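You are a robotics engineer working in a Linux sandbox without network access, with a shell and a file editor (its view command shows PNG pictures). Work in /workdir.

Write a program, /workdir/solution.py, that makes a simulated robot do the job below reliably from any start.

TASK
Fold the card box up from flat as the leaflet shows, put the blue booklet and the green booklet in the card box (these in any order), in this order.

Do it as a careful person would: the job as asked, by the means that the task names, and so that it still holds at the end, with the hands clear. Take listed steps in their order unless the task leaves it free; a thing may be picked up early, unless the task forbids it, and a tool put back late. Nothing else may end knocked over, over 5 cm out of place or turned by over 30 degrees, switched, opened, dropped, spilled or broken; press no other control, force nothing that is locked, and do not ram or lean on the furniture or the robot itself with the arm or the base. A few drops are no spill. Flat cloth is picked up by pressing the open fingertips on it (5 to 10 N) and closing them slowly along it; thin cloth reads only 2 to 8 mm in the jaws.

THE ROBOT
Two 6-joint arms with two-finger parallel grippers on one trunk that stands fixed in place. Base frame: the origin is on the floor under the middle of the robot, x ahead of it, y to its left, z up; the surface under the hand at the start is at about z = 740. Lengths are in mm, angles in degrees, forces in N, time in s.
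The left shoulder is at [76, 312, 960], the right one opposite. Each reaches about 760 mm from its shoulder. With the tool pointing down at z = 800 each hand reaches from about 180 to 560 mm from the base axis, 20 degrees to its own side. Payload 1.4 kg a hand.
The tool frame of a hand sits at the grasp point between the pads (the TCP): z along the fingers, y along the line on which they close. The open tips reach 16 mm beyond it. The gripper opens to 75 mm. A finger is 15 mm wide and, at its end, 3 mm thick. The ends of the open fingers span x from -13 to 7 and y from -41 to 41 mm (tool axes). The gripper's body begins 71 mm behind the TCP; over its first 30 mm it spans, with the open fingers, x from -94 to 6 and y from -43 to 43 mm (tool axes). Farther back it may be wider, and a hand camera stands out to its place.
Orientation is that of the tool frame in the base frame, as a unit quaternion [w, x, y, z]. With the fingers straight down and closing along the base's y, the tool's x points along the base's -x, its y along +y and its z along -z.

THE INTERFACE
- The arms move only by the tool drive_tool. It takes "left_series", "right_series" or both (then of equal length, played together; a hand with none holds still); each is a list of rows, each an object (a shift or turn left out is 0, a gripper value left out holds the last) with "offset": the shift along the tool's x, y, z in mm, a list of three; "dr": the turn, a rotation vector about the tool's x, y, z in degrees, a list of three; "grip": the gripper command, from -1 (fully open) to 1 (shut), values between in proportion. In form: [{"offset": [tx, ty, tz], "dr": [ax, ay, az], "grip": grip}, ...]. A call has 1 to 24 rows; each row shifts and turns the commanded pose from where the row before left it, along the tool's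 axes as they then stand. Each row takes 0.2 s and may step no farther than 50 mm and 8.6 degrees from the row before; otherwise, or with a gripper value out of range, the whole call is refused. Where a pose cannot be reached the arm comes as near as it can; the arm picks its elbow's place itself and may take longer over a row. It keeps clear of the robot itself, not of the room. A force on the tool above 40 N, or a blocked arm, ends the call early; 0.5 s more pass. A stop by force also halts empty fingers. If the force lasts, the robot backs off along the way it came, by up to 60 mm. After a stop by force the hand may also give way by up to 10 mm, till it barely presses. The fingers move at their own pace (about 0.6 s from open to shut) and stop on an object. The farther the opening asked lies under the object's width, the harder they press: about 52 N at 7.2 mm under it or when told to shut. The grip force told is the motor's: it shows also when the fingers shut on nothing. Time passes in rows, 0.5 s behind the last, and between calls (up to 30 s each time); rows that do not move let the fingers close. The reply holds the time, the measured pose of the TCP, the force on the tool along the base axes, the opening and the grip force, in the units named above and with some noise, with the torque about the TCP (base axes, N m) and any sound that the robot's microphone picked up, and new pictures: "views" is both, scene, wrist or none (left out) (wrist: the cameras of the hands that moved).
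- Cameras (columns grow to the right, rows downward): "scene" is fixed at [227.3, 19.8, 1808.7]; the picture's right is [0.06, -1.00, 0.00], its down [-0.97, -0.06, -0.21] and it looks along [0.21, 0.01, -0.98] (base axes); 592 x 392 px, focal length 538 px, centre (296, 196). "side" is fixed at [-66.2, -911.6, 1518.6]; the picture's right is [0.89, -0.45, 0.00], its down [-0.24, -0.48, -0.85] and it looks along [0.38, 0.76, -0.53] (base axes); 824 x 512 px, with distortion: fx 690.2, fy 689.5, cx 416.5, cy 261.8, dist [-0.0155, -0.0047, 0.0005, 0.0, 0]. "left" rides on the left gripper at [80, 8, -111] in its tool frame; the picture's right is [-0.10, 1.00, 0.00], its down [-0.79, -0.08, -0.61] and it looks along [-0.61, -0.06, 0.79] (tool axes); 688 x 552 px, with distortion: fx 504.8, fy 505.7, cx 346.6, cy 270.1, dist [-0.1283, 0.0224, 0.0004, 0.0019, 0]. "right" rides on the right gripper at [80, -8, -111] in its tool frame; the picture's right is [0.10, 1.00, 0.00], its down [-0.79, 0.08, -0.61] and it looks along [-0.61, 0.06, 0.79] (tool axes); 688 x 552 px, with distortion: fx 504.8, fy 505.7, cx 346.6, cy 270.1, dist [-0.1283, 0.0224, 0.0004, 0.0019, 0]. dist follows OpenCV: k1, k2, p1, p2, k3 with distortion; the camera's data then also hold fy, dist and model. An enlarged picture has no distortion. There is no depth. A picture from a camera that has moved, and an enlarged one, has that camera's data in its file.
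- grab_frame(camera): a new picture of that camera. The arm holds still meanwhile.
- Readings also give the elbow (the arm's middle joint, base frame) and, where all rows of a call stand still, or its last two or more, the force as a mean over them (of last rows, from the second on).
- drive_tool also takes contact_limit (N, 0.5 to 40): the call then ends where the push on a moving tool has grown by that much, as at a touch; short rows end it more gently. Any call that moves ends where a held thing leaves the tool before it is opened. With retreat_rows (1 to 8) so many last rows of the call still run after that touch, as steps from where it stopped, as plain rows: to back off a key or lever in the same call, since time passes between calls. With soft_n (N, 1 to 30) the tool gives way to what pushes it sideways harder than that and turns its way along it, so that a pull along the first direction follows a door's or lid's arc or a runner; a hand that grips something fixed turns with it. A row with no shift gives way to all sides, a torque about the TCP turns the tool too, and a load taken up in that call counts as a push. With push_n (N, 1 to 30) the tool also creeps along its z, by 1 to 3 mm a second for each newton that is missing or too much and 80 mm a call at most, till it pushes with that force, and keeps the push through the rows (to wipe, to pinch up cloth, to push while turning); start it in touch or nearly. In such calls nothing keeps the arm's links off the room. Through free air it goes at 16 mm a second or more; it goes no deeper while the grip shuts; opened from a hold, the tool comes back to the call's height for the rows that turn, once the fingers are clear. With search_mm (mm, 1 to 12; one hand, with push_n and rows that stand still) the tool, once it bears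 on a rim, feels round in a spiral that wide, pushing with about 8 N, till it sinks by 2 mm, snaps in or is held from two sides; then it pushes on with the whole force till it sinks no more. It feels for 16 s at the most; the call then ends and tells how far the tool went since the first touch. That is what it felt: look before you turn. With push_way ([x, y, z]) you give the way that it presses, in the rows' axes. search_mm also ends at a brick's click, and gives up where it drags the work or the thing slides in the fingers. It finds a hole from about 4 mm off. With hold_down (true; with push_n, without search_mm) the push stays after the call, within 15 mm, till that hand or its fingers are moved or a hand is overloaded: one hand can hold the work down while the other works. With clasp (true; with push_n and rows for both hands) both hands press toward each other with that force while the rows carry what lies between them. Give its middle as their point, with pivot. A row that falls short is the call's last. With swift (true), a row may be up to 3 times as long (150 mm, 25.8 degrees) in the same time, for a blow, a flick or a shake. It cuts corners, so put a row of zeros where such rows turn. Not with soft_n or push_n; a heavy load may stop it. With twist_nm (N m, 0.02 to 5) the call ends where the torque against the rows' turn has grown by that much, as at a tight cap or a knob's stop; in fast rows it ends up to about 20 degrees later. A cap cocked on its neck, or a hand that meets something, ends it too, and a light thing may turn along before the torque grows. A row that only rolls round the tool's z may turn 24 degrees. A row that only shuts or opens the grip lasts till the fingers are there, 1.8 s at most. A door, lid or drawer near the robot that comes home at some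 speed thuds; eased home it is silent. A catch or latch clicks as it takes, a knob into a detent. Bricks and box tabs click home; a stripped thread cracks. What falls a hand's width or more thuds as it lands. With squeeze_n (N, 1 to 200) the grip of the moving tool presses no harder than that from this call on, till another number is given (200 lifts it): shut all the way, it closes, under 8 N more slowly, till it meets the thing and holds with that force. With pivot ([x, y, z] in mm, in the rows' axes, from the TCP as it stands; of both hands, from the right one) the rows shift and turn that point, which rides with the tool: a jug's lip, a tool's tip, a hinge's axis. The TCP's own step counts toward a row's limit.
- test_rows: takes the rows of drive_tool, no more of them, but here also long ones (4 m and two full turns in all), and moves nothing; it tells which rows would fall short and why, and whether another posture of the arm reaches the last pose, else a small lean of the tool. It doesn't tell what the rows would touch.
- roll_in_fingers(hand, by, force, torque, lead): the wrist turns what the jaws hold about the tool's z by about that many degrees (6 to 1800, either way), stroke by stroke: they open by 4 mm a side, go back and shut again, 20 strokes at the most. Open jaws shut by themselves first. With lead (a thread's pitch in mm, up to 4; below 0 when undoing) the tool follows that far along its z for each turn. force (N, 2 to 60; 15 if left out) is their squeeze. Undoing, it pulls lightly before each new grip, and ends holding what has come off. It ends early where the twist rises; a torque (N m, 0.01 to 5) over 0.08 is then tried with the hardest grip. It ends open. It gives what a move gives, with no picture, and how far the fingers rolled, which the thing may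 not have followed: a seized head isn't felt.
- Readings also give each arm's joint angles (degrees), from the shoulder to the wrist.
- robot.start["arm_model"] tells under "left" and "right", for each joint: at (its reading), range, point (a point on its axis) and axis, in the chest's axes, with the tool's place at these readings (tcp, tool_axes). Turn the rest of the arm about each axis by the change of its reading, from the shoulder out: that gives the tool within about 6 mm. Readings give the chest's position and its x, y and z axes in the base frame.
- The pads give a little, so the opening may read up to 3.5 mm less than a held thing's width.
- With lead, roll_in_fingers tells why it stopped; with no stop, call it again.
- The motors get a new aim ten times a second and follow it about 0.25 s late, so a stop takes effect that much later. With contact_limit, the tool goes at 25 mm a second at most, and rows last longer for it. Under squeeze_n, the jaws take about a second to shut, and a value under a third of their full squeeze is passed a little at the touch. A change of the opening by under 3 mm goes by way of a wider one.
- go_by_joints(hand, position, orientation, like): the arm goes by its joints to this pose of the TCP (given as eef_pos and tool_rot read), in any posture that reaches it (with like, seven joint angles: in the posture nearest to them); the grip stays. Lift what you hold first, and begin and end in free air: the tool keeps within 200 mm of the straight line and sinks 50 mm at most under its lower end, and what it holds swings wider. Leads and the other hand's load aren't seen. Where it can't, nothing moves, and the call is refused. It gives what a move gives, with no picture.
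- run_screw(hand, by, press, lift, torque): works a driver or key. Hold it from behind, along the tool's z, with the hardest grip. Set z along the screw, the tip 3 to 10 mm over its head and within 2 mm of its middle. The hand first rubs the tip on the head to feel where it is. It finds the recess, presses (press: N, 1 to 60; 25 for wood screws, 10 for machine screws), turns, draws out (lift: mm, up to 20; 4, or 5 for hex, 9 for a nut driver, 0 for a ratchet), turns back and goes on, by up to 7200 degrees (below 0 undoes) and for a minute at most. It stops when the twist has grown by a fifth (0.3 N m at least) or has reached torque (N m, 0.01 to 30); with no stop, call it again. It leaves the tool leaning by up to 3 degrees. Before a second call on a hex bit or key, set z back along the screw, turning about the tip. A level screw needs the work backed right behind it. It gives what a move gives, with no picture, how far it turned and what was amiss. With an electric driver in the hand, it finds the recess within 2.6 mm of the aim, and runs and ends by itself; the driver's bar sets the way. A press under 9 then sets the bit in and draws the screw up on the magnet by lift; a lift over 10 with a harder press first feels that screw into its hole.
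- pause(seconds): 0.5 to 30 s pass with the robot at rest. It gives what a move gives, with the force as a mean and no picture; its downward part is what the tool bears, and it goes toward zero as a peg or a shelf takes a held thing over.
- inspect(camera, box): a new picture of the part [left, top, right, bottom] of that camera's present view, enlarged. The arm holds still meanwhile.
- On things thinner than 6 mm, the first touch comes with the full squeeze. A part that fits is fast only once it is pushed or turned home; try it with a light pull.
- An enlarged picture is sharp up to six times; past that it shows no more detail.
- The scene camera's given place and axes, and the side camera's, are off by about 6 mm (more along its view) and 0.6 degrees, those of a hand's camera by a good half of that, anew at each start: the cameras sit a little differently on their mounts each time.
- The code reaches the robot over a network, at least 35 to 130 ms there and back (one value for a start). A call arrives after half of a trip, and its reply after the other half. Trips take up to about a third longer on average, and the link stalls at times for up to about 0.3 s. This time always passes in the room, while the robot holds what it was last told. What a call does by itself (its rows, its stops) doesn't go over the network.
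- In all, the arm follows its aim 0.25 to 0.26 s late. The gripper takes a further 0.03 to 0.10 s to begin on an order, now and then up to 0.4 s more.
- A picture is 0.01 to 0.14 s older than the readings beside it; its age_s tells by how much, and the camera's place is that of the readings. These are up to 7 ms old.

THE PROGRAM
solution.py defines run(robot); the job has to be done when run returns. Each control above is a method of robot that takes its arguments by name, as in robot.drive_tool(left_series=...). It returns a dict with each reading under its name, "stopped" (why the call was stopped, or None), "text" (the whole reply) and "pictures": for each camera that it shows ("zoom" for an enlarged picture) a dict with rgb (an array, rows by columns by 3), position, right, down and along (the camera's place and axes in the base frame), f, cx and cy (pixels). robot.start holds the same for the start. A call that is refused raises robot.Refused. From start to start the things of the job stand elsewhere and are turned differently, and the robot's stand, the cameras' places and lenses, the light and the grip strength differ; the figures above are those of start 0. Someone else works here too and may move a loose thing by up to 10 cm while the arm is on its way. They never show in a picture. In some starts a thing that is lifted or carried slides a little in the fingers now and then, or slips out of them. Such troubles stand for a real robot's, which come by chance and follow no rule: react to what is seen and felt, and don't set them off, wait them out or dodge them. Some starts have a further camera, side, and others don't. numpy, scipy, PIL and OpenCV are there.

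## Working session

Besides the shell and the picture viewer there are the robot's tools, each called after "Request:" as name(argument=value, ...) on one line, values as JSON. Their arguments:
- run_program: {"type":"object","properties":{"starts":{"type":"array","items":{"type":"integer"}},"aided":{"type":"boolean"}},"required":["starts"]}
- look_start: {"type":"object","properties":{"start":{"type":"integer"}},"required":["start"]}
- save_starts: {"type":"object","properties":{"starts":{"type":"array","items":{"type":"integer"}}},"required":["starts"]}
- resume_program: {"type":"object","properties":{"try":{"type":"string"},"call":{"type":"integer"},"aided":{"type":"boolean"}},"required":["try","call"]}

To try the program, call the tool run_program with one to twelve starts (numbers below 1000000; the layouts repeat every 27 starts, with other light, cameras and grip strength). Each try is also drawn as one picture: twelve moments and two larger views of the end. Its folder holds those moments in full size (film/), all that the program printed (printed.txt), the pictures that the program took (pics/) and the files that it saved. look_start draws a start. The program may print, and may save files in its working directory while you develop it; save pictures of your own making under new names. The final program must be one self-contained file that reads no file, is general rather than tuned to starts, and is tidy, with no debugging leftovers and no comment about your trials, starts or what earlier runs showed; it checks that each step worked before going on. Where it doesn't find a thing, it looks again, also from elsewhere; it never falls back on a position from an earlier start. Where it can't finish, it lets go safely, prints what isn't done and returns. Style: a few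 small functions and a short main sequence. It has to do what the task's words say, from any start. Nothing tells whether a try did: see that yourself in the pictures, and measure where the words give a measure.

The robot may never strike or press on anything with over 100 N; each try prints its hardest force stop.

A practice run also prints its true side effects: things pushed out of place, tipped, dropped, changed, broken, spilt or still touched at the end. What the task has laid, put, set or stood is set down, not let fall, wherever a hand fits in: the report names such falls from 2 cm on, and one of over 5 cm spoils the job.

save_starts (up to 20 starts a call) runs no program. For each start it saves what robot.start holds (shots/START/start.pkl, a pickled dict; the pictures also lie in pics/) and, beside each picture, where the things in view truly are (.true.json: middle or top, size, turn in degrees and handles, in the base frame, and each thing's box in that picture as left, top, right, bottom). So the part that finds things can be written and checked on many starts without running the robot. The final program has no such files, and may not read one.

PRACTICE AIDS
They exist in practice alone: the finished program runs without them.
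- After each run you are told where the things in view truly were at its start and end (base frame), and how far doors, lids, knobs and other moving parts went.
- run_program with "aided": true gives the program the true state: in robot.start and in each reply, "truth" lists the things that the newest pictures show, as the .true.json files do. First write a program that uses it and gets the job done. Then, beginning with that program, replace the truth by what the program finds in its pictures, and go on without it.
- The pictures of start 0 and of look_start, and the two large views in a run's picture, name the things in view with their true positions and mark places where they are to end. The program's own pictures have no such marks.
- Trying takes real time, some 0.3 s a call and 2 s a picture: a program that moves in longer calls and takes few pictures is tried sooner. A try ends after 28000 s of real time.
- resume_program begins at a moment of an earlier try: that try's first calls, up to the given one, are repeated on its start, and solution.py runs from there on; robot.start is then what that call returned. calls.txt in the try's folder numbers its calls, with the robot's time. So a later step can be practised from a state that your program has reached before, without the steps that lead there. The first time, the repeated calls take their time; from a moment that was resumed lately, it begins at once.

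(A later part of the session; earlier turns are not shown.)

```bash
cd /workdir; cat p3.py; cat dev.py
```

```text
# ------------------------------------------------------------------------------------------ moving

# Where a point of the tool (tip) is to be, how the tool is turned, and with what force it pushes.
Aim = namedtuple('Aim', 'place rot tip force opening', defaults=(TIP, (0, 0, 0), None))
DOWN = np.diag([-1.0, 1.0, -1.0])


def across(back=0, inward=35):
    """Fingers down and closing across the box. Their tips lead backwards and inwards by these angles."""
    return turn(0, -back, 0) @ turn(-inward, 0, 0) @ turn(0, 0, -90) @ DOWN


def along(inward=0, yaw=0):
    """Fingers down and closing along the box."""
    return turn(-inward, 0, 0) @ turn(0, 0, yaw) @ DOWN


class Cell:
    """The robot's controls, its last readings and what is known of the box."""

    def __init__(self, robot):
        self.robot, self.reply, self.clicks = robot, robot.start, 0
        self.box = {'x': 420, 'y': 0, 'yaw': 0}
        self.hands = Hand(self, 'left'), Hand(self, 'right')

    def call(self, control, **arguments):
        try:
            reply = getattr(self.robot, control)(**arguments)
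        except self.robot.Refused as refusal:
            raise Failed(f'{control} was refused: {refusal}')
        self.reply = {**self.reply, **reply}
        self.clicks += reply['text'].count('click')
        return reply

    def pause(self, seconds):
        self.call('pause', seconds=seconds)

    def scene(self):
        return View(self.call('grab_frame', camera='scene')['pictures']['scene'])

    def move(self, ways, step=15):
        """Take each hand through its aims. A stop because the jaws lost touch does not end the way."""
        for _ in range(8):
            plans = {hand: hand.plan(aims, step) for hand, aims in ways.items()}
            done = self.play(plans)
            if done is None:
                return
            ways = {hand: ways[hand][plan[min(done, len(plan) - 1)][2]:] for hand, plan in plans.items()}
        raise Failed('the move keeps stopping')

    def play(self, plans):
        """Drive the planned rows. Gives the number of the row where the jaws lost touch, if they did."""
        length = max(len(plan) for plan in plans.values())
        for first in range(0, length, 24):
            count, series = min(24, length - first), {}
            for hand, plan in plans.items():
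                rows = [row for row, _, _ in plan[first:first + count]]
                series[hand.name + '_series'] = rows + [{'offset': [0, 0, 0]}] * (count - len(rows))
            reply = self.call('drive_tool', **series)
            trouble = reply['stopped'] or re.search(r'out of reach.*|$', reply['text']).group()
            for hand, plan in plans.items():
                hand.asked = hand.read() if trouble else plan[:first + count][-1][1]
            if 'left the tool' in trouble:
                return first + int(re.search(r'row (\d+)', trouble).group(1)) - 1
            if trouble:
                raise Failed(trouble)
        return None


class Hand:
    """One arm with its gripper. It keeps track of the pose last asked for, from which rows count."""

    def __init__(self, cell, name):
        self.cell, self.name, self.arm = cell, name, Arm(cell.robot.start, name)
        self.mirror = np.diag([1, SIDE[name], 1])
        self.asked = self.read()

    def read(self):
        return read_pose(self.cell.reply, self.name)

    def opening(self):
        return self.cell.reply[self.name + '_opening']

    def local(self, point):
        """A point of the room in the box's frame, as this hand has it."""
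        origin, axes = box_frame(self.cell.box)
        return self.mirror @ axes.T @ (point - origin)

    def where(self, tip=TIP):
        place, rot = self.arm.true_pose(self.arm.joints_of(self.read()))
        return self.local(place + rot @ self.mirror @ tip)

    def command(self, aim):
        origin, axes = box_frame(self.cell.box)
        axes = axes @ self.mirror
        return self.arm.command(origin + axes @ aim.place, axes @ aim.rot @ self.mirror,
                                self.mirror @ aim.tip, axes @ aim.force)

    def plan(self, aims, step):
        """The rows that lead through the aims, each with the pose that it asks for and its aim's number."""
        (place, rot), plan = self.asked, []
        for number, aim in enumerate(aims):
            goal, axes = self.command(aim)
            shift, twist = goal - place, rotvec(rot.T @ axes)
            count = int(max(1, np.ceil(np.linalg.norm(shift) / step), np.ceil(np.linalg.norm(twist) / 8)))
            for _ in range(count):
                row = {'offset': (rot.T @ shift / count).tolist(), 'dr': (twist / count).tolist()}
                if aim.opening is not None:
                    row['grip'] = 1 - aim.opening / 37.5
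                place, rot = place + shift / count, rot @ turn(*twist / count)
                plan.append((row, (place, rot), number))
        return plan

    def move(self, *aims, step=15):
        self.cell.move({self: aims}, step)

    def jump(self, aim):
        """Go to an aim in free air by the joints, which also sets the asked pose anew."""
        place, rot = self.command(aim)
        x, y, z, w = Rotation.from_matrix(rot).as_quat().tolist()
        reply = self.cell.call('go_by_joints', hand=self.name, position=place.tolist(), orientation=[w, x, y, z],
                               like=self.cell.reply[self.name + '_joint angles'])
        self.asked = self.read() if reply['stopped'] else (place, rot)

    def jaws(self, *openings, squeeze=200):
        rows = [{'grip': 1 - opening / 37.5} for opening in openings]
        if self.cell.call('drive_tool', squeeze_n=squeeze, **{self.name + '_series': rows})['stopped']:
            self.asked = self.read()

    def view(self):
        picture = self.cell.call('grab_frame', camera=self.name)['pictures'][self.name]
        return View(picture, self.arm, self.read())


# ================= dev wrapper
import sys, pickle, time, builtins
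np.set_printoptions(linewidth=200,formatter={'float':lambda x:'%g'%(round(x,1)+0)})
_f=open('log.txt','w'); TR={}; N=[0]; HIST={}; OFF=[None]; SEEN={}; VIEWS=[]; PICS=[0]
def log(*a): _f.write(' '.join(map(str,a))+'\n'); _f.flush()
def print(*a): log('PRINT',*a); builtins.print(*a)
def _who():
    f=sys._getframe(2)
    while f.f_code.co_name in ('call','play','move','jaws','jump','view','pause','scene','_call','_move','_wrap','see','<lambda>'): f=f.f_back
    return '%s:%d'%(f.f_code.co_name[:9],f.f_lineno-f.f_code.co_firstlineno)
def _ang():
    o=[''.join(w[0] for w in n.split()[2:])+'%d'%t['now'] for n,t in TR.items() if 'now' in t and abs(t['now'])>1.5 and abs(t['now']-SEEN.get(n,0))>1.5]
    SEEN.update({n:t['now'] for n,t in TR.items() if 'now' in t and abs(t['now']-SEEN.get(n,0))>1.5})
    return ' '.join(o)
def _err(cell):
    b=TR.get('card box')
    if not b or OFF[0] is None: return ''
    c0,y0,m0,my0=OFF[0]; p=turn(0,0,my0-y0)@(np.array(b['centre'])-c0)+m0
    return 'box%s'%np.array([p[0]-cell.box['x'],p[1]-cell.box['y'],b['yaw']+90-y0+my0-cell.box['yaw']]).round(1)+(' t%d'%b['tilt'] if b['tilt']>1 else '')
_c=Cell.call
def _call(s,control,**k):
    st={a:b for a,b in s.__dict__.items() if a not in('robot','hands','reply')}
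    HIST[N[0]]=pickle.dumps((N[0],st,[{a:b for a,b in h.__dict__.items() if a not in('cell','arm')} for h in s.hands],[h.arm.__dict__ for h in s.hands],OFF[0]))
    r=_c(s,control,**k); N[0]+=1; PICS[0]+=control=='grab_frame'
    for t in r.get('truth',[]): TR[t['name']]=t
    for l in r['text'].split('\n'):
        if not re.match(r'taken|stops so far|time_s|(left|right)_|chest|stopped: None|\w+ joints allow|.*times; it has|truth|head pan',l) and l.strip(): log('   NOTE',N[0],l[:150])
    if r['stopped']: log('   STOP',N[0],r['stopped'][:70])
    return r
Cell.call=_call
def _line(h,aim=None):
    o=[N[0],_who(),h.name[0]]
    if aim is not None:
        w=h.where(aim.tip); o+=[w.round(),'e',(w-aim.place).round()]
    log(*o,'op%.1f'%h.opening(),_ang(),_err(h.cell))
_m=Cell.move
def _move(s,ways,step=15):
    _m(s,ways,step)
    for h,a in ways.items(): _line(h,a[-1])
Cell.move=_move
_j=Hand.jump
def _wrap(h,aim): _j(h,aim); _line(h,aim)
Hand.jump=_wrap
_w=Hand.jaws
def _wrap(h,*a,**k): _w(h,*a,**k); _line(h)
Hand.jaws=_wrap
_fb=fit_box
def fit_box(view,box,spread,reach):
    b,n=_fb(view,box,spread,reach); full=lambda k:'card box '+k+('' if 'ear' in k else ' wall' if k.split()[-1]!='top' else '')
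    tr=lambda k: TR.get(full('back' if k=='tilt' else k).replace(' top',' wall top'),{}).get('now',np.nan)
    log(N[0],'FIT n',n,' '.join('%s %.1f/%.1f'%(k,b.get(k,0),tr(k)) for k in spread if k not in('x','y','yaw','z')),np.array([b['x'],b['y'],b['yaw']]),_err(type('o',(),{'box':b})))
    VIEWS.append((N[0],PICS[0],view.place,view.axes,dict(b),{k:t.get('now') for k,t in TR.items() if 'now' in t}))
    return b,n
_fa=fit_arm
def fit_arm(arm,views,box,touches=()):
    e=arm.error; n=_fa(arm,views,box,touches)
    if touches: p,R=arm.true_pose(touches[0],e); q,Q=arm.true_pose(touches[0]); log('ARM',n,arm.error,'touch %.1f>%.1f'%((p+R@TIP)[2]-754.8,(q+Q@TIP)[2]-754.8))
    return n
_fn=find_blank
def find_blank(cell):
    b=_fn(cell); t=TR.get('card box')
    if t and OFF[0] is None: OFF[0]=(np.array(t['centre']),t['yaw']+90,np.array([b['x'],b['y'],753]),b['yaw']); log('TRUE',np.array(t['centre']))
    return b
_fc=find_cover
def find_cover(view,colour,near,within):
    f=_fc(view,colour,near,within); t=TR.get(colour+' booklet')
    if f and t and OFF[0]:
        c0,y0,m0,my0=OFF[0]; p=turn(0,0,my0-y0)@(np.array(t['centre'])-c0)+m0; log(N[0],'COVER',colour,f[0],'err',(p-f[0])[:2],round((t['yaw']-f[1]+90)%180-90),'z',t['centre'][2],'tilt',t['tilt'])
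    else: log(N[0],'COVER',colour,f)
    VIEWS.append((N[0],PICS[0],view.place,view.axes,(colour,near,within),t))
    return f
def _final():
    o=[''.join(w[0] for w in n.split()[2:])+'%d'%t['now'] for n,t in TR.items() if 'now' in t and not 76<t['now']<102]
    b=TR.get('card box')
    return ' '.join(o)+' '+' '.join(str(np.array(TR[c+' booklet']['centre'])-b['centre']) for c in ('blue','green') if c+' booklet' in TR)
def restore(robot,state):
    n,st,hs,arms,OFF[0]=pickle.loads(state); N[0]=n; c=Cell.__new__(Cell); c.__dict__.update(st); c.robot=robot; c.reply=robot.start; H=[]
    for d,a in zip(hs,arms):
        h=Hand.__new__(Hand); h.__dict__.update(d); h.cell=c; h.arm=Arm.__new__(Arm); h.arm.__dict__.update(a); H.append(h)
    c.hands=tuple(H); return c
_run=run; STATE=None
def run(robot):
    for t in robot.start.get('truth',[]): TR[t['name']]=t
    try:
        if STATE:
            c=restore(robot,STATE)
            try: resumed(c,*c.hands)
            except Failed as e: print('Not done:',e)
        else: _run(robot)
    finally: pickle.dump(VIEWS,open('views.pkl','wb')); pickle.dump(HIST,open('hist.pkl','wb')); log('END',N[0],_final())
```

```bash
cd /workdir; cat p4.py
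```

```text
# ------------------------------------------------------------------------------- finding the blank

def park(hand):
    """Take the hand out of the scene camera's way."""
    place = hand.local(np.array([265, SIDE[hand.name] * 480, 940]))
    hand.jump(Aim(place, along(0, -SIDE[hand.name] * hand.cell.box['yaw'])))


def find_blank(cell):
    """The flat blank as the scene camera sees it."""
    view, box = cell.scene(), cell.box
    for reach in (200, 20):
        box, agreeing = fit_box(view, box, {'x': 100, 'y': 100, 'yaw': 5, 'z': 8}, reach)
    if agreeing < 150:
        raise Failed('the blank is not to be seen')
    return {name: box[name] for name in ('x', 'y', 'yaw')}


def calibrate(hand):
    """Learn the arm's errors by looking at the flat blank in several postures and by touching it."""
    box, views = hand.cell.box, []
    x = np.clip(400 - box['x'], -120, 30)
    hand.arm.error = np.zeros(15)
    for place, rot in (((x, 150, 110), along()), ((x - 25, 100, 60), along(45)), ((x, 110, 110), across(0, 5)),
                       ((x - 20, 60, 90), across(25)), ((x, 110, 70), across())):
        hand.move(Aim(place, rot, opening=75), step=45)
        views.append(hand.view())
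        fit_arm(hand.arm, views, box)
    x = np.clip(x, -40, 0)
    hand.move(Aim((x, 40, 60), across(), opening=0), Aim((x, 40, 18), across()), step=30)
    hand.move(*[Aim((x, 40, 3), across(), force=(0, 0, -5))] * 2, step=8)
    agreeing = fit_arm(hand.arm, views, box, [hand.arm.joints_of(hand.read())])
    hand.move(Aim((x, 40, 60), across()), Aim((x, 200, 130), across(0, 5)), step=45)
    park(hand)
    if min(agreeing) < 40:
        raise Failed(f'the {hand.name} camera does not agree with the scene camera')


def see(hand, spread, least=50):
    """Update the box from this hand's camera. Spread says which values to fit, and how sure they are."""
    box, agreeing = fit_box(hand.view(), hand.cell.box, spread, 20)
    if agreeing < least:
        raise Failed('the box is not where it was')
    hand.cell.box = box
    return box


def look(hand, *hinges):
    """Look at the box from above this hand's end, and update its place and these hinges."""
    hand.jump(Aim((min(0, 420 - hand.cell.box['x']), 165, 130), across(0, 5)))
    hand.jaws(75)
    return see(hand, {'x': 15, 'y': 15, 'yaw': 6, **dict.fromkeys(hinges, 12)})


def shove_blank(cell):
    """Shove the blank by its two end flaps to where both hands reach it well."""
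    for _ in range(3):
        x = look(cell.hands[0])['x']
        shift = np.clip(x, 360, 495) - x
        if abs(shift) < 7:
            return
        edge, way = -62 * np.sign(shift), np.sign(shift)
        at = lambda x, z, force=(0, 0, 0): Aim((x, 170, z), across(0, 15), TIP, force, 0)
        for hand in cell.hands:
            hand.jump(at(edge - 12 * way, 90))
        for step, aims in ((25, [at(edge - 12 * way, 14)]),
                           (6, [at(edge - 12 * way, 0, (0, 0, -3)), at(edge + shift, 0, (1.5 * way, 0, -3))]),
                           (15, [at(edge + shift - 8 * way, 4), at(edge + shift - 8 * way, 70)])):
            cell.move(dict.fromkeys(cell.hands, aims), step)
        cell.box['x'] += shift


# ---------------------------------------------------------------------------------- the long walls

def on_wall(y, angle, reach=21, lift=0, force=(0, 0, 0), opening=None):
    """The jaws astride the front wall, which stands at this angle, their tips at this reach from its hinge."""
    c, s = cos_sin(angle)
    return Aim((-WALL_X - reach * c, y, MID + reach * s + lift), across(90 - angle), TIP, force, opening)


def flick_front_edge(hand, y):
    """Rub the blank's front edge upwards with one pad, so that the base stays tipped up a little."""
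    finger, rot = (5, -37.5, 16), across(5)
    hand.move(Aim((-126, y, 45), rot, finger, opening=75), Aim((-123, y, 12), rot, finger), step=40)
    hand.move(Aim((-120, y, 0), rot, finger, (0, 0, -3)), step=4)
    floor = hand.where(finger)[2]
    hand.move(Aim((-110, y, floor), rot, finger, (5.5, 0, -3)), step=5)
    hand.move(*[on_edge(y, floor, tilt, 5, 0, push) for tilt, push in ((8, 6), (21, 7), (36, 7))], step=50)
    hand.move(Aim((-128, y, 100), rot, finger), step=30)
    return floor


def on_edge(y, floor, tilt, lean, depth, push):
    """The front finger on the edge of the tipped blank, with its tip reaching past it by depth."""
    (c, s), (lean_c, lean_s), rub = cos_sin(tilt), cos_sin(lean), min(2, 0.5 + tilt / 14)
    place = WALL_X - 171 * c + depth * lean_s, y, floor + 171 * s - depth * lean_c
    return Aim(place, across(lean), (5, -37.5, 16), (push * c + rub * s, 0, rub * c - push * s))


def raise_front(holder, worker, y=32):
    """Tip the blank up about the back wall's crease, take the front wall in the jaws and fold it."""
    cell = worker.cell
    pin = lambda z, force=(0, 0, 0): Aim((94, 5, z), across(), TIP, force, 0)
    worker.jump(Aim((max(-110, 290 - cell.box['x']), 200, 130), across(0, 5)))
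    holder.move(pin(75), pin(16), step=40)
    holder.move(pin(3), pin(3, (-3, 0, -15)), step=8)
    for _ in range(5):
        floor = flick_front_edge(worker, y)
        cell.box['tilt'] = 4
        tilt = see(worker, {'x': 3, 'y': 3, 'yaw': 2, 'tilt': 5})['tilt']
        del cell.box['tilt']
        if tilt > 2:
            break
    else:
        raise Failed('the front edge does not come up')
    height = 171 * cos_sin(tilt)[1]
    depth = min(20, height - 3)
    before = lambda z, lean: Aim((-124, y, z), across(lean), (5, -37.5, 16))
    worker.move(before(height + 10, 5), step=30)
    worker.move(before(floor + height - depth, 8), on_edge(y, floor, tilt, 12, depth, 3.5), step=8)
    worker.move(*[on_edge(y, floor, t, lean, depth, 3.5) for t, lean in np.linspace((tilt, 12), (25, 25), 4)[1:]],
                step=25)
    worker.move(on_edge(y, floor, 31, 29, depth / 2 + 14, 2), on_edge(y, floor, 35, 32, 30, 1),
                on_edge(y, floor, 38, 35, 32, 0))

    def pinching(tilt, angle, shift=0, force=(0, 0, 0), opening=None):
        c, s = cos_sin(tilt)
        aim = on_wall(y, angle, 22, floor + 123 * s, force, opening)
        return aim._replace(place=np.add(aim.place, (shift + 123 * (1 - c), 0, 0)))

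    worker.move(*[pinching(50, 55, opening=opening) for opening in (60, 40, 20, 0, 0, 0, 0)], step=40)
    if worker.opening() < 0.8:
        raise Failed('the front wall is not in the jaws')
    worker.move(pinching(58, 66, force=(1.7, 0, 1.1)), pinching(68, 76, force=(1.9, 0, 0.7)), step=12)
    cell.pause(3)
    worker.move(pinching(58, 64), pinching(46, 56))
    holder.move(pin(12), Aim((100, 40, 60), across()), Aim((50, 130, 120), across()), step=25)
    shift = np.clip(385, cell.home - 85, cell.home + 70) - cell.box['x']
    worker.move(pinching(30, 60, shift / 2), pinching(15, 65, shift), pinching(0, 75, shift, (0, 0, -2)),
                pinching(0, 98, shift, (0, 0, -3)))
    cell.pause(2)
    cell.box.update(x=cell.box['x'] + shift, front=98, back=38)


def steady(holder, angle, force):
    """Hold the front wall at this angle and press the box on the board with it."""
    holder.move(on_wall(holder.where()[1], angle, force=force))
    holder.cell.box['front'] = angle


def wipe_back_wall(holder, worker, press, y=50):
    """Fold the back wall over onto the base with one pad and press it there, so that it stays upright."""
    rot, finger, anchor = across(-8, 22), (5, 20, 16), holder.where()[0]

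    def pad(angle, push):
        c, s = cos_sin(angle)
        return Aim((61.4 + 48 * c, y, 48 * s - 13.5), rot, finger, (-push, 0, 0.4 * push * c))

    def tip(angle, radius, push, force=None):
        c, s = cos_sin(angle)
        place = WALL_X + holder.where()[0] - anchor + radius * c, y, MID + radius * s
        return Aim(place, rot, finger, force or (-push * s, 0, push * c))

    def polar():
        x, _, z = worker.where(finger) - (WALL_X + holder.where()[0] - anchor, 0, MID)
        return np.degrees(np.arctan2(z, x)) % 360, np.hypot(x, z)

    rest = min(worker.cell.box['back'], 85)
    c, s = cos_sin(rest)
    worker.move(Aim((74 + 48 * c, y, 75), rot, finger, opening=40),
                Aim((74 + 48 * c, y, max(7, 48 * s - 14)), rot, finger), step=25)
    worker.move(*[pad(*point) for point in np.linspace((rest, 1.5), (85, 4), 5)], step=12)
    push, radius, (angle, now) = 4, 33, polar()
    for _ in range(22):
        if angle > 150 or push > (9 if angle > 122 else 13):
            break
        goal = angle + 11
        worker.move(tip(goal, radius, push))
        angle, now = polar()
        push, radius = max(2, push + 0.127 * (goal - angle)), np.clip(radius + (33 - now) / 2, 26, 40)
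    for force in np.linspace(14, press, 3):
        if polar()[0] < 165:
            worker.move(tip(polar()[0] + 3, 34, 0, (-4, 0, -force)), step=6)
    worker.cell.pause(4)
    worker.move(tip(150, 33, 5), tip(120, 33, 2), tip(90, 33, 0), Aim((78, y, 35), rot, finger),
                Aim((78, y, 75), rot, finger), Aim((50, y + 100, 120), rot, finger))
    worker.cell.box.update({'back': 85, 'left back ear': -15, 'right back ear': -15})


def fold_back_wall(holder, worker):
    look(worker, 'front', 'back')
    steady(holder, 65, (2, 0, -12))
    for press in (26, 30, 34):
        wipe_back_wall(holder, worker, press)
        if look(worker, 'front', 'back', 'left back ear', 'right back ear')['back'] > 82:
            return
    raise Failed('the back wall does not stay up')


# ---------------------------------------------------------------------------------------- the ends

def fold_ear(hand, wall):
    """Sweep an ear round with one finger, then pinch it against its wall, so that it rests square."""
    sx, rot, ear = WALL[wall], across(0, 32), f'{hand.name} {wall} ear'

    def sweep(angle, z=20):
        (c, s), push = cos_sin(angle), np.interp(angle, (-30, 0, 45, 135), (0, 3.5, 3.5, 0))
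        place = sx * (65 - 40 * s + 9 * c), EAR_Y + 40 * c + 9 * s, z
        return Aim(place, rot, (-2, sx * -28, 16), (-sx * push * c, -push * s, 0), 56)

    def astride(x, z, opening):
        return Aim((sx * x, 62, z), rot, (-2, 0, 16), opening=opening)

    first = -45 if wall == 'back' else -20
    hand.move(sweep(first, 75), sweep(first), step=25)
    hand.move(*[sweep(angle) for angle in np.linspace(first, 120, 11)[1:]], astride(60, 22, 56), step=12)
    hand.jaws(40, 25, 15, 15)
    hand.cell.pause(1)
    hand.move(*[astride(64 - opening / 2, 22, opening) for opening in (20, 35, 45)],
              astride(39, 30, 45), astride(50, 80, 45))
    hand.cell.box[ear] = 88


def on_flap(y, z, lean, opening=0, finger=-1, push=0, press=0):
    """The inner (-1) or the outer (1) finger's tip at the box's end, pushing inwards and pressing down."""
    return Aim((-25, y, z), along(lean), (0, finger * opening / 2, 16), (0, -push, -press), opening)


def sweep_flap(holder, worker):
    """Lift the box, get a finger under the end flap and sweep it up and over the ears."""
    cell, y = worker.cell, holder.where()[1]
    worker.move(on_flap(170, 110, 10), on_flap(214, 80, 45), on_flap(216, 36, 45), step=30)
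    holder.move(on_wall(y, 72, lift=56))
    worker.move(on_flap(210, 30, 45), on_flap(180, 28, 45))
    cell.move({holder: [on_wall(y, 84), on_wall(y, 84, force=(0, 0, -8))],
               worker: [on_flap(176, 28, 45), on_flap(173, 29, 45, push=0.5, press=-1)]})
    worker.move(on_flap(165, 43, 45, push=1, press=-1), on_flap(152, 59, 45, push=1, press=-1),
                on_flap(135, 72, 45, push=1.5, press=-0.5))
    worker.move(*[on_flap(135, 72, 45, opening, push=1.5) for opening in (25, 50, 50, 50)])
    worker.move(on_flap(115, 81, 45, 50, push=2), on_flap(96, 83, 45, 50, push=2.5))
    steady(holder, 90, (0, 0, -8))
    worker.move(on_flap(78, 82, 45, 50, push=2.5, press=1))
    worker.move(on_flap(65, 71, 43, 50, push=2, press=3))
    steady(holder, 90, (0, 0, -3))


def roll_flap_in(hand):
    """Crease the flap's top, roll its inner wall down and pinch the two walls together."""
    def astride(y, z, lean, opening=None, press=0):
        return Aim((-25, y, z), along(lean), (0, 0, 0), (0, 0, -press), opening)

    clicks = hand.cell.clicks
    for z, opening, press in ((33, 42, 4), (33, 34, 6), (33, 27, 9), (30, 24, 12)):
        hand.move(*[on_flap(96, z, 45, opening, 1, 3, press)] * 2)
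    hand.cell.pause(2)
    hand.move(on_flap(96, 30, 40, 30, 1, 2, 8), on_flap(96, 30, 30, 40, 1, 2, 5), on_flap(96, 28, 20, 42, 1, 2, 4),
              on_flap(96, 26, 10, 38, 1, 1, 4))
    hand.move(astride(81, 36, 0, 31, 3), astride(83, 26, -2, 26, 5))
    hand.move(astride(87, 26, -2, press=3))
    hand.jaws(*[0] * 8, squeeze=32)
    for lean in (-8, -14):
        if hand.cell.clicks == clicks:
            hand.move(astride(90, hand.where((0, 0, 0))[2], lean, press=10))
    hand.jaws(22, 22)
    hand.move(astride(88, 35, 0), astride(88, 100, 0))


def press_ridge(hand, clicks, x=-10):
    """Press the top of the end wall with the back of a finger till its tabs have clicked."""
    at = lambda z, press=0: Aim((x, 86, z), along(55), (0, 8, 0), (0, 0, -press), 0)
    hand.jump(at(105))
    hand.move(at(62), step=25)
    for press in (4, 10, 16, 22):
        if hand.cell.clicks < clicks:
            hand.move(at(52, press), at(52, press), step=10)
    hand.move(at(56), at(105), step=20)


def close_end(holder, worker):
    cell, end = worker.cell, worker.name
    clicks = cell.clicks + 2
    steady(holder, 89, (0, 0, -8))
    look(worker, 'back', f'{end} back ear')
    for wall in ('back', 'front'):
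        fold_ear(worker, wall)
    look(worker, 'back')
    worker.jump(on_flap(170, 120, 10))
    sweep_flap(holder, worker)
    roll_flap_in(worker)
    if cell.clicks < clicks:
        press_ridge(worker, clicks)
    if cell.clicks < clicks:
        raise Failed(f'the tabs of the {end} end have not clicked')
    cell.box.update({f'{end} outer': 90, f'{end} top': 80, f'{end} inner': 100})


def let_go(holder):
    y = holder.where()[1]
    holder.move(on_wall(y, 87))
    holder.jaws(15, 30)
    holder.move(on_wall(y, 87, 80), Aim((-50, y + 120, 120), across()), step=20)


def take_wall(hand, y=32):
    angle = look(hand, 'front', 'back')['front']
    hand.move(on_wall(y, angle, 80, opening=40), on_wall(y, angle), step=20)
    hand.jaws(25, 12, 0, 0)
    if hand.opening() < 0.8:
        raise Failed('the front wall is not in the jaws')


def fold_box(cell):
    left, right = cell.hands
    for hand in cell.hands:
        park(hand)
    cell.box = find_blank(cell)
    cell.home = cell.box['x']
    for hand in (right, left):
        calibrate(hand)
    shove_blank(cell)
    raise_front(left, right)
    fold_back_wall(right, left)
    close_end(right, left)
    let_go(right)
    take_wall(left)
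    close_end(left, right)
    let_go(left)


# ------------------------------------------------------------------------------------ the booklets

def find_booklet(hand, colour):
    """Find a booklet with the scene camera, or else with this hand's camera from several places."""
    cell = hand.cell
    near = box_frame(cell.box)[0]
    park(hand)
    cover = find_cover(cell.scene(), colour, near, 520)
    for x, y in ((0, 380), (0, 300), (0, 460), (0, 200), (0, 100), (110, 380), (110, 280), (-90, 380), (-90, 280)):
        if cover is None:
            hand.jump(Aim((x, y, 170), across(0, 0)))
            cover = find_cover(hand.view(), colour, near, 520)
    if cover is None:
        raise Failed(f'the {colour} booklet is not to be seen')
    return cover


def at_booklet(hand, cover, z, back=0):
    """The jaws astride a booklet's short side, their tips at this height."""
    yaw = (SIDE[hand.name] * (cover[1] - hand.cell.box['yaw'])) % 180 - 90
    place = hand.local(cover[0]) * (1, 1, 0) + turn(0, 0, yaw) @ (-back, 0, z)
    return Aim(place, along(0, yaw), (0, 0, 16))


def check_booklet(hand):
    if not 48 < hand.opening() < 62:
        raise Failed('the booklet is not in the jaws')


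def pick_booklet(hand, colour):
    cover = find_booklet(hand, colour)
    hand.jaws(75)
    hand.jump(at_booklet(hand, cover, 100, 15))
    cover = find_cover(hand.view(), colour, cover[0], 130)
    if cover is None:
        raise Failed(f'the {colour} booklet is not where it was')
    hand.move(at_booklet(hand, cover, 70), at_booklet(hand, cover, 35), step=25)
    hand.move(at_booklet(hand, cover, -6), step=7)
    floor = hand.where((0, 0, 16))[2]
    if floor > 10:
        raise Failed('a finger has landed on the booklet')
    hand.move(at_booklet(hand, cover, floor + 4))
    hand.jaws(*[0] * 6, squeeze=35)
    check_booklet(hand)
    hand.move(at_booklet(hand, cover, 76), step=20)


def lay_booklet(hand, other):
    at = lambda z, back=0: Aim((-back, 36, z), along(), (0, 0, 16))
    check_booklet(hand)
    hand.move(at(76), step=25)
    look(other)
    check_booklet(hand)
    hand.move(at(76), at(20))
    hand.move(at(5), step=6)
    hand.jaws(64, 64)
    hand.move(at(70), at(100, 15), step=20)


def put_in(hand, other, colour):
    pick_booklet(hand, colour)
    lay_booklet(hand, other)
    cover = find_cover(hand.view(), colour, box_frame(hand.cell.box)[0], 80)
    park(other)
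    if cover is None:
        raise Failed(f'the {colour} booklet does not lie in the box')


def run(robot):
    cell = Cell(robot)
    left, right = cell.hands
    try:
        fold_box(cell)
        park(right)
        put_in(left, right, 'blue')
        park(left)
        put_in(right, left, 'green')
        park(right)
    except Failed as failure:
        print('Not done:', failure)
```

```bash
cd /workdir; cat off.py; ls runs | tail -30
```

```text
import os,sys,glob; os.chdir('/tmp')
for f in ('p1','p2','p3','p4','dev'): exec(open('/workdir/%s.py'%f).read())
import builtins; print=builtins.print; log=print
def state(run,call):
    class R: start={}
    return restore(R,pickle.load(open(glob.glob('/workdir/runs/%s*/hist.pkl'%run)[0],'rb'))[call])
def pic(path):
    import json; c=json.load(open(path.replace('.png','.json'))); c['rgb']=cv2.imread(path)[:,:,::-1].copy(); return c
def views(run):
    for d in sorted(glob.glob('/workdir/runs/%s*'%run)):
        P=[p for p in sorted(glob.glob(d+'/pics/*.png')) if '/000_' not in p]
        for n,k,place,axes,box,tr in pickle.load(open(d+'/views.pkl','rb')):
            def mk(p=P[k-1],place=place,axes=axes):
                v=View(pic(p)); v.place,v.axes=place,axes; return v
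            yield d.split('/')[-1],n,P[k-1].split('_')[-1][:-4],mk,box,tr
041_start2
042_start2
043_start2
044_start2
045_start2
046_start2
047_start2
048_start2
049_start2
050_start2
051_start2
052_start2
053_start2
054_start2
055_start2
056_start2
057_start2
058_start2
059_start0
059_start13
059_start20
060_start2
061_start1
061_start13
061_start7
062_start1
062_start24
062_start25
062_start6
062_start7
```

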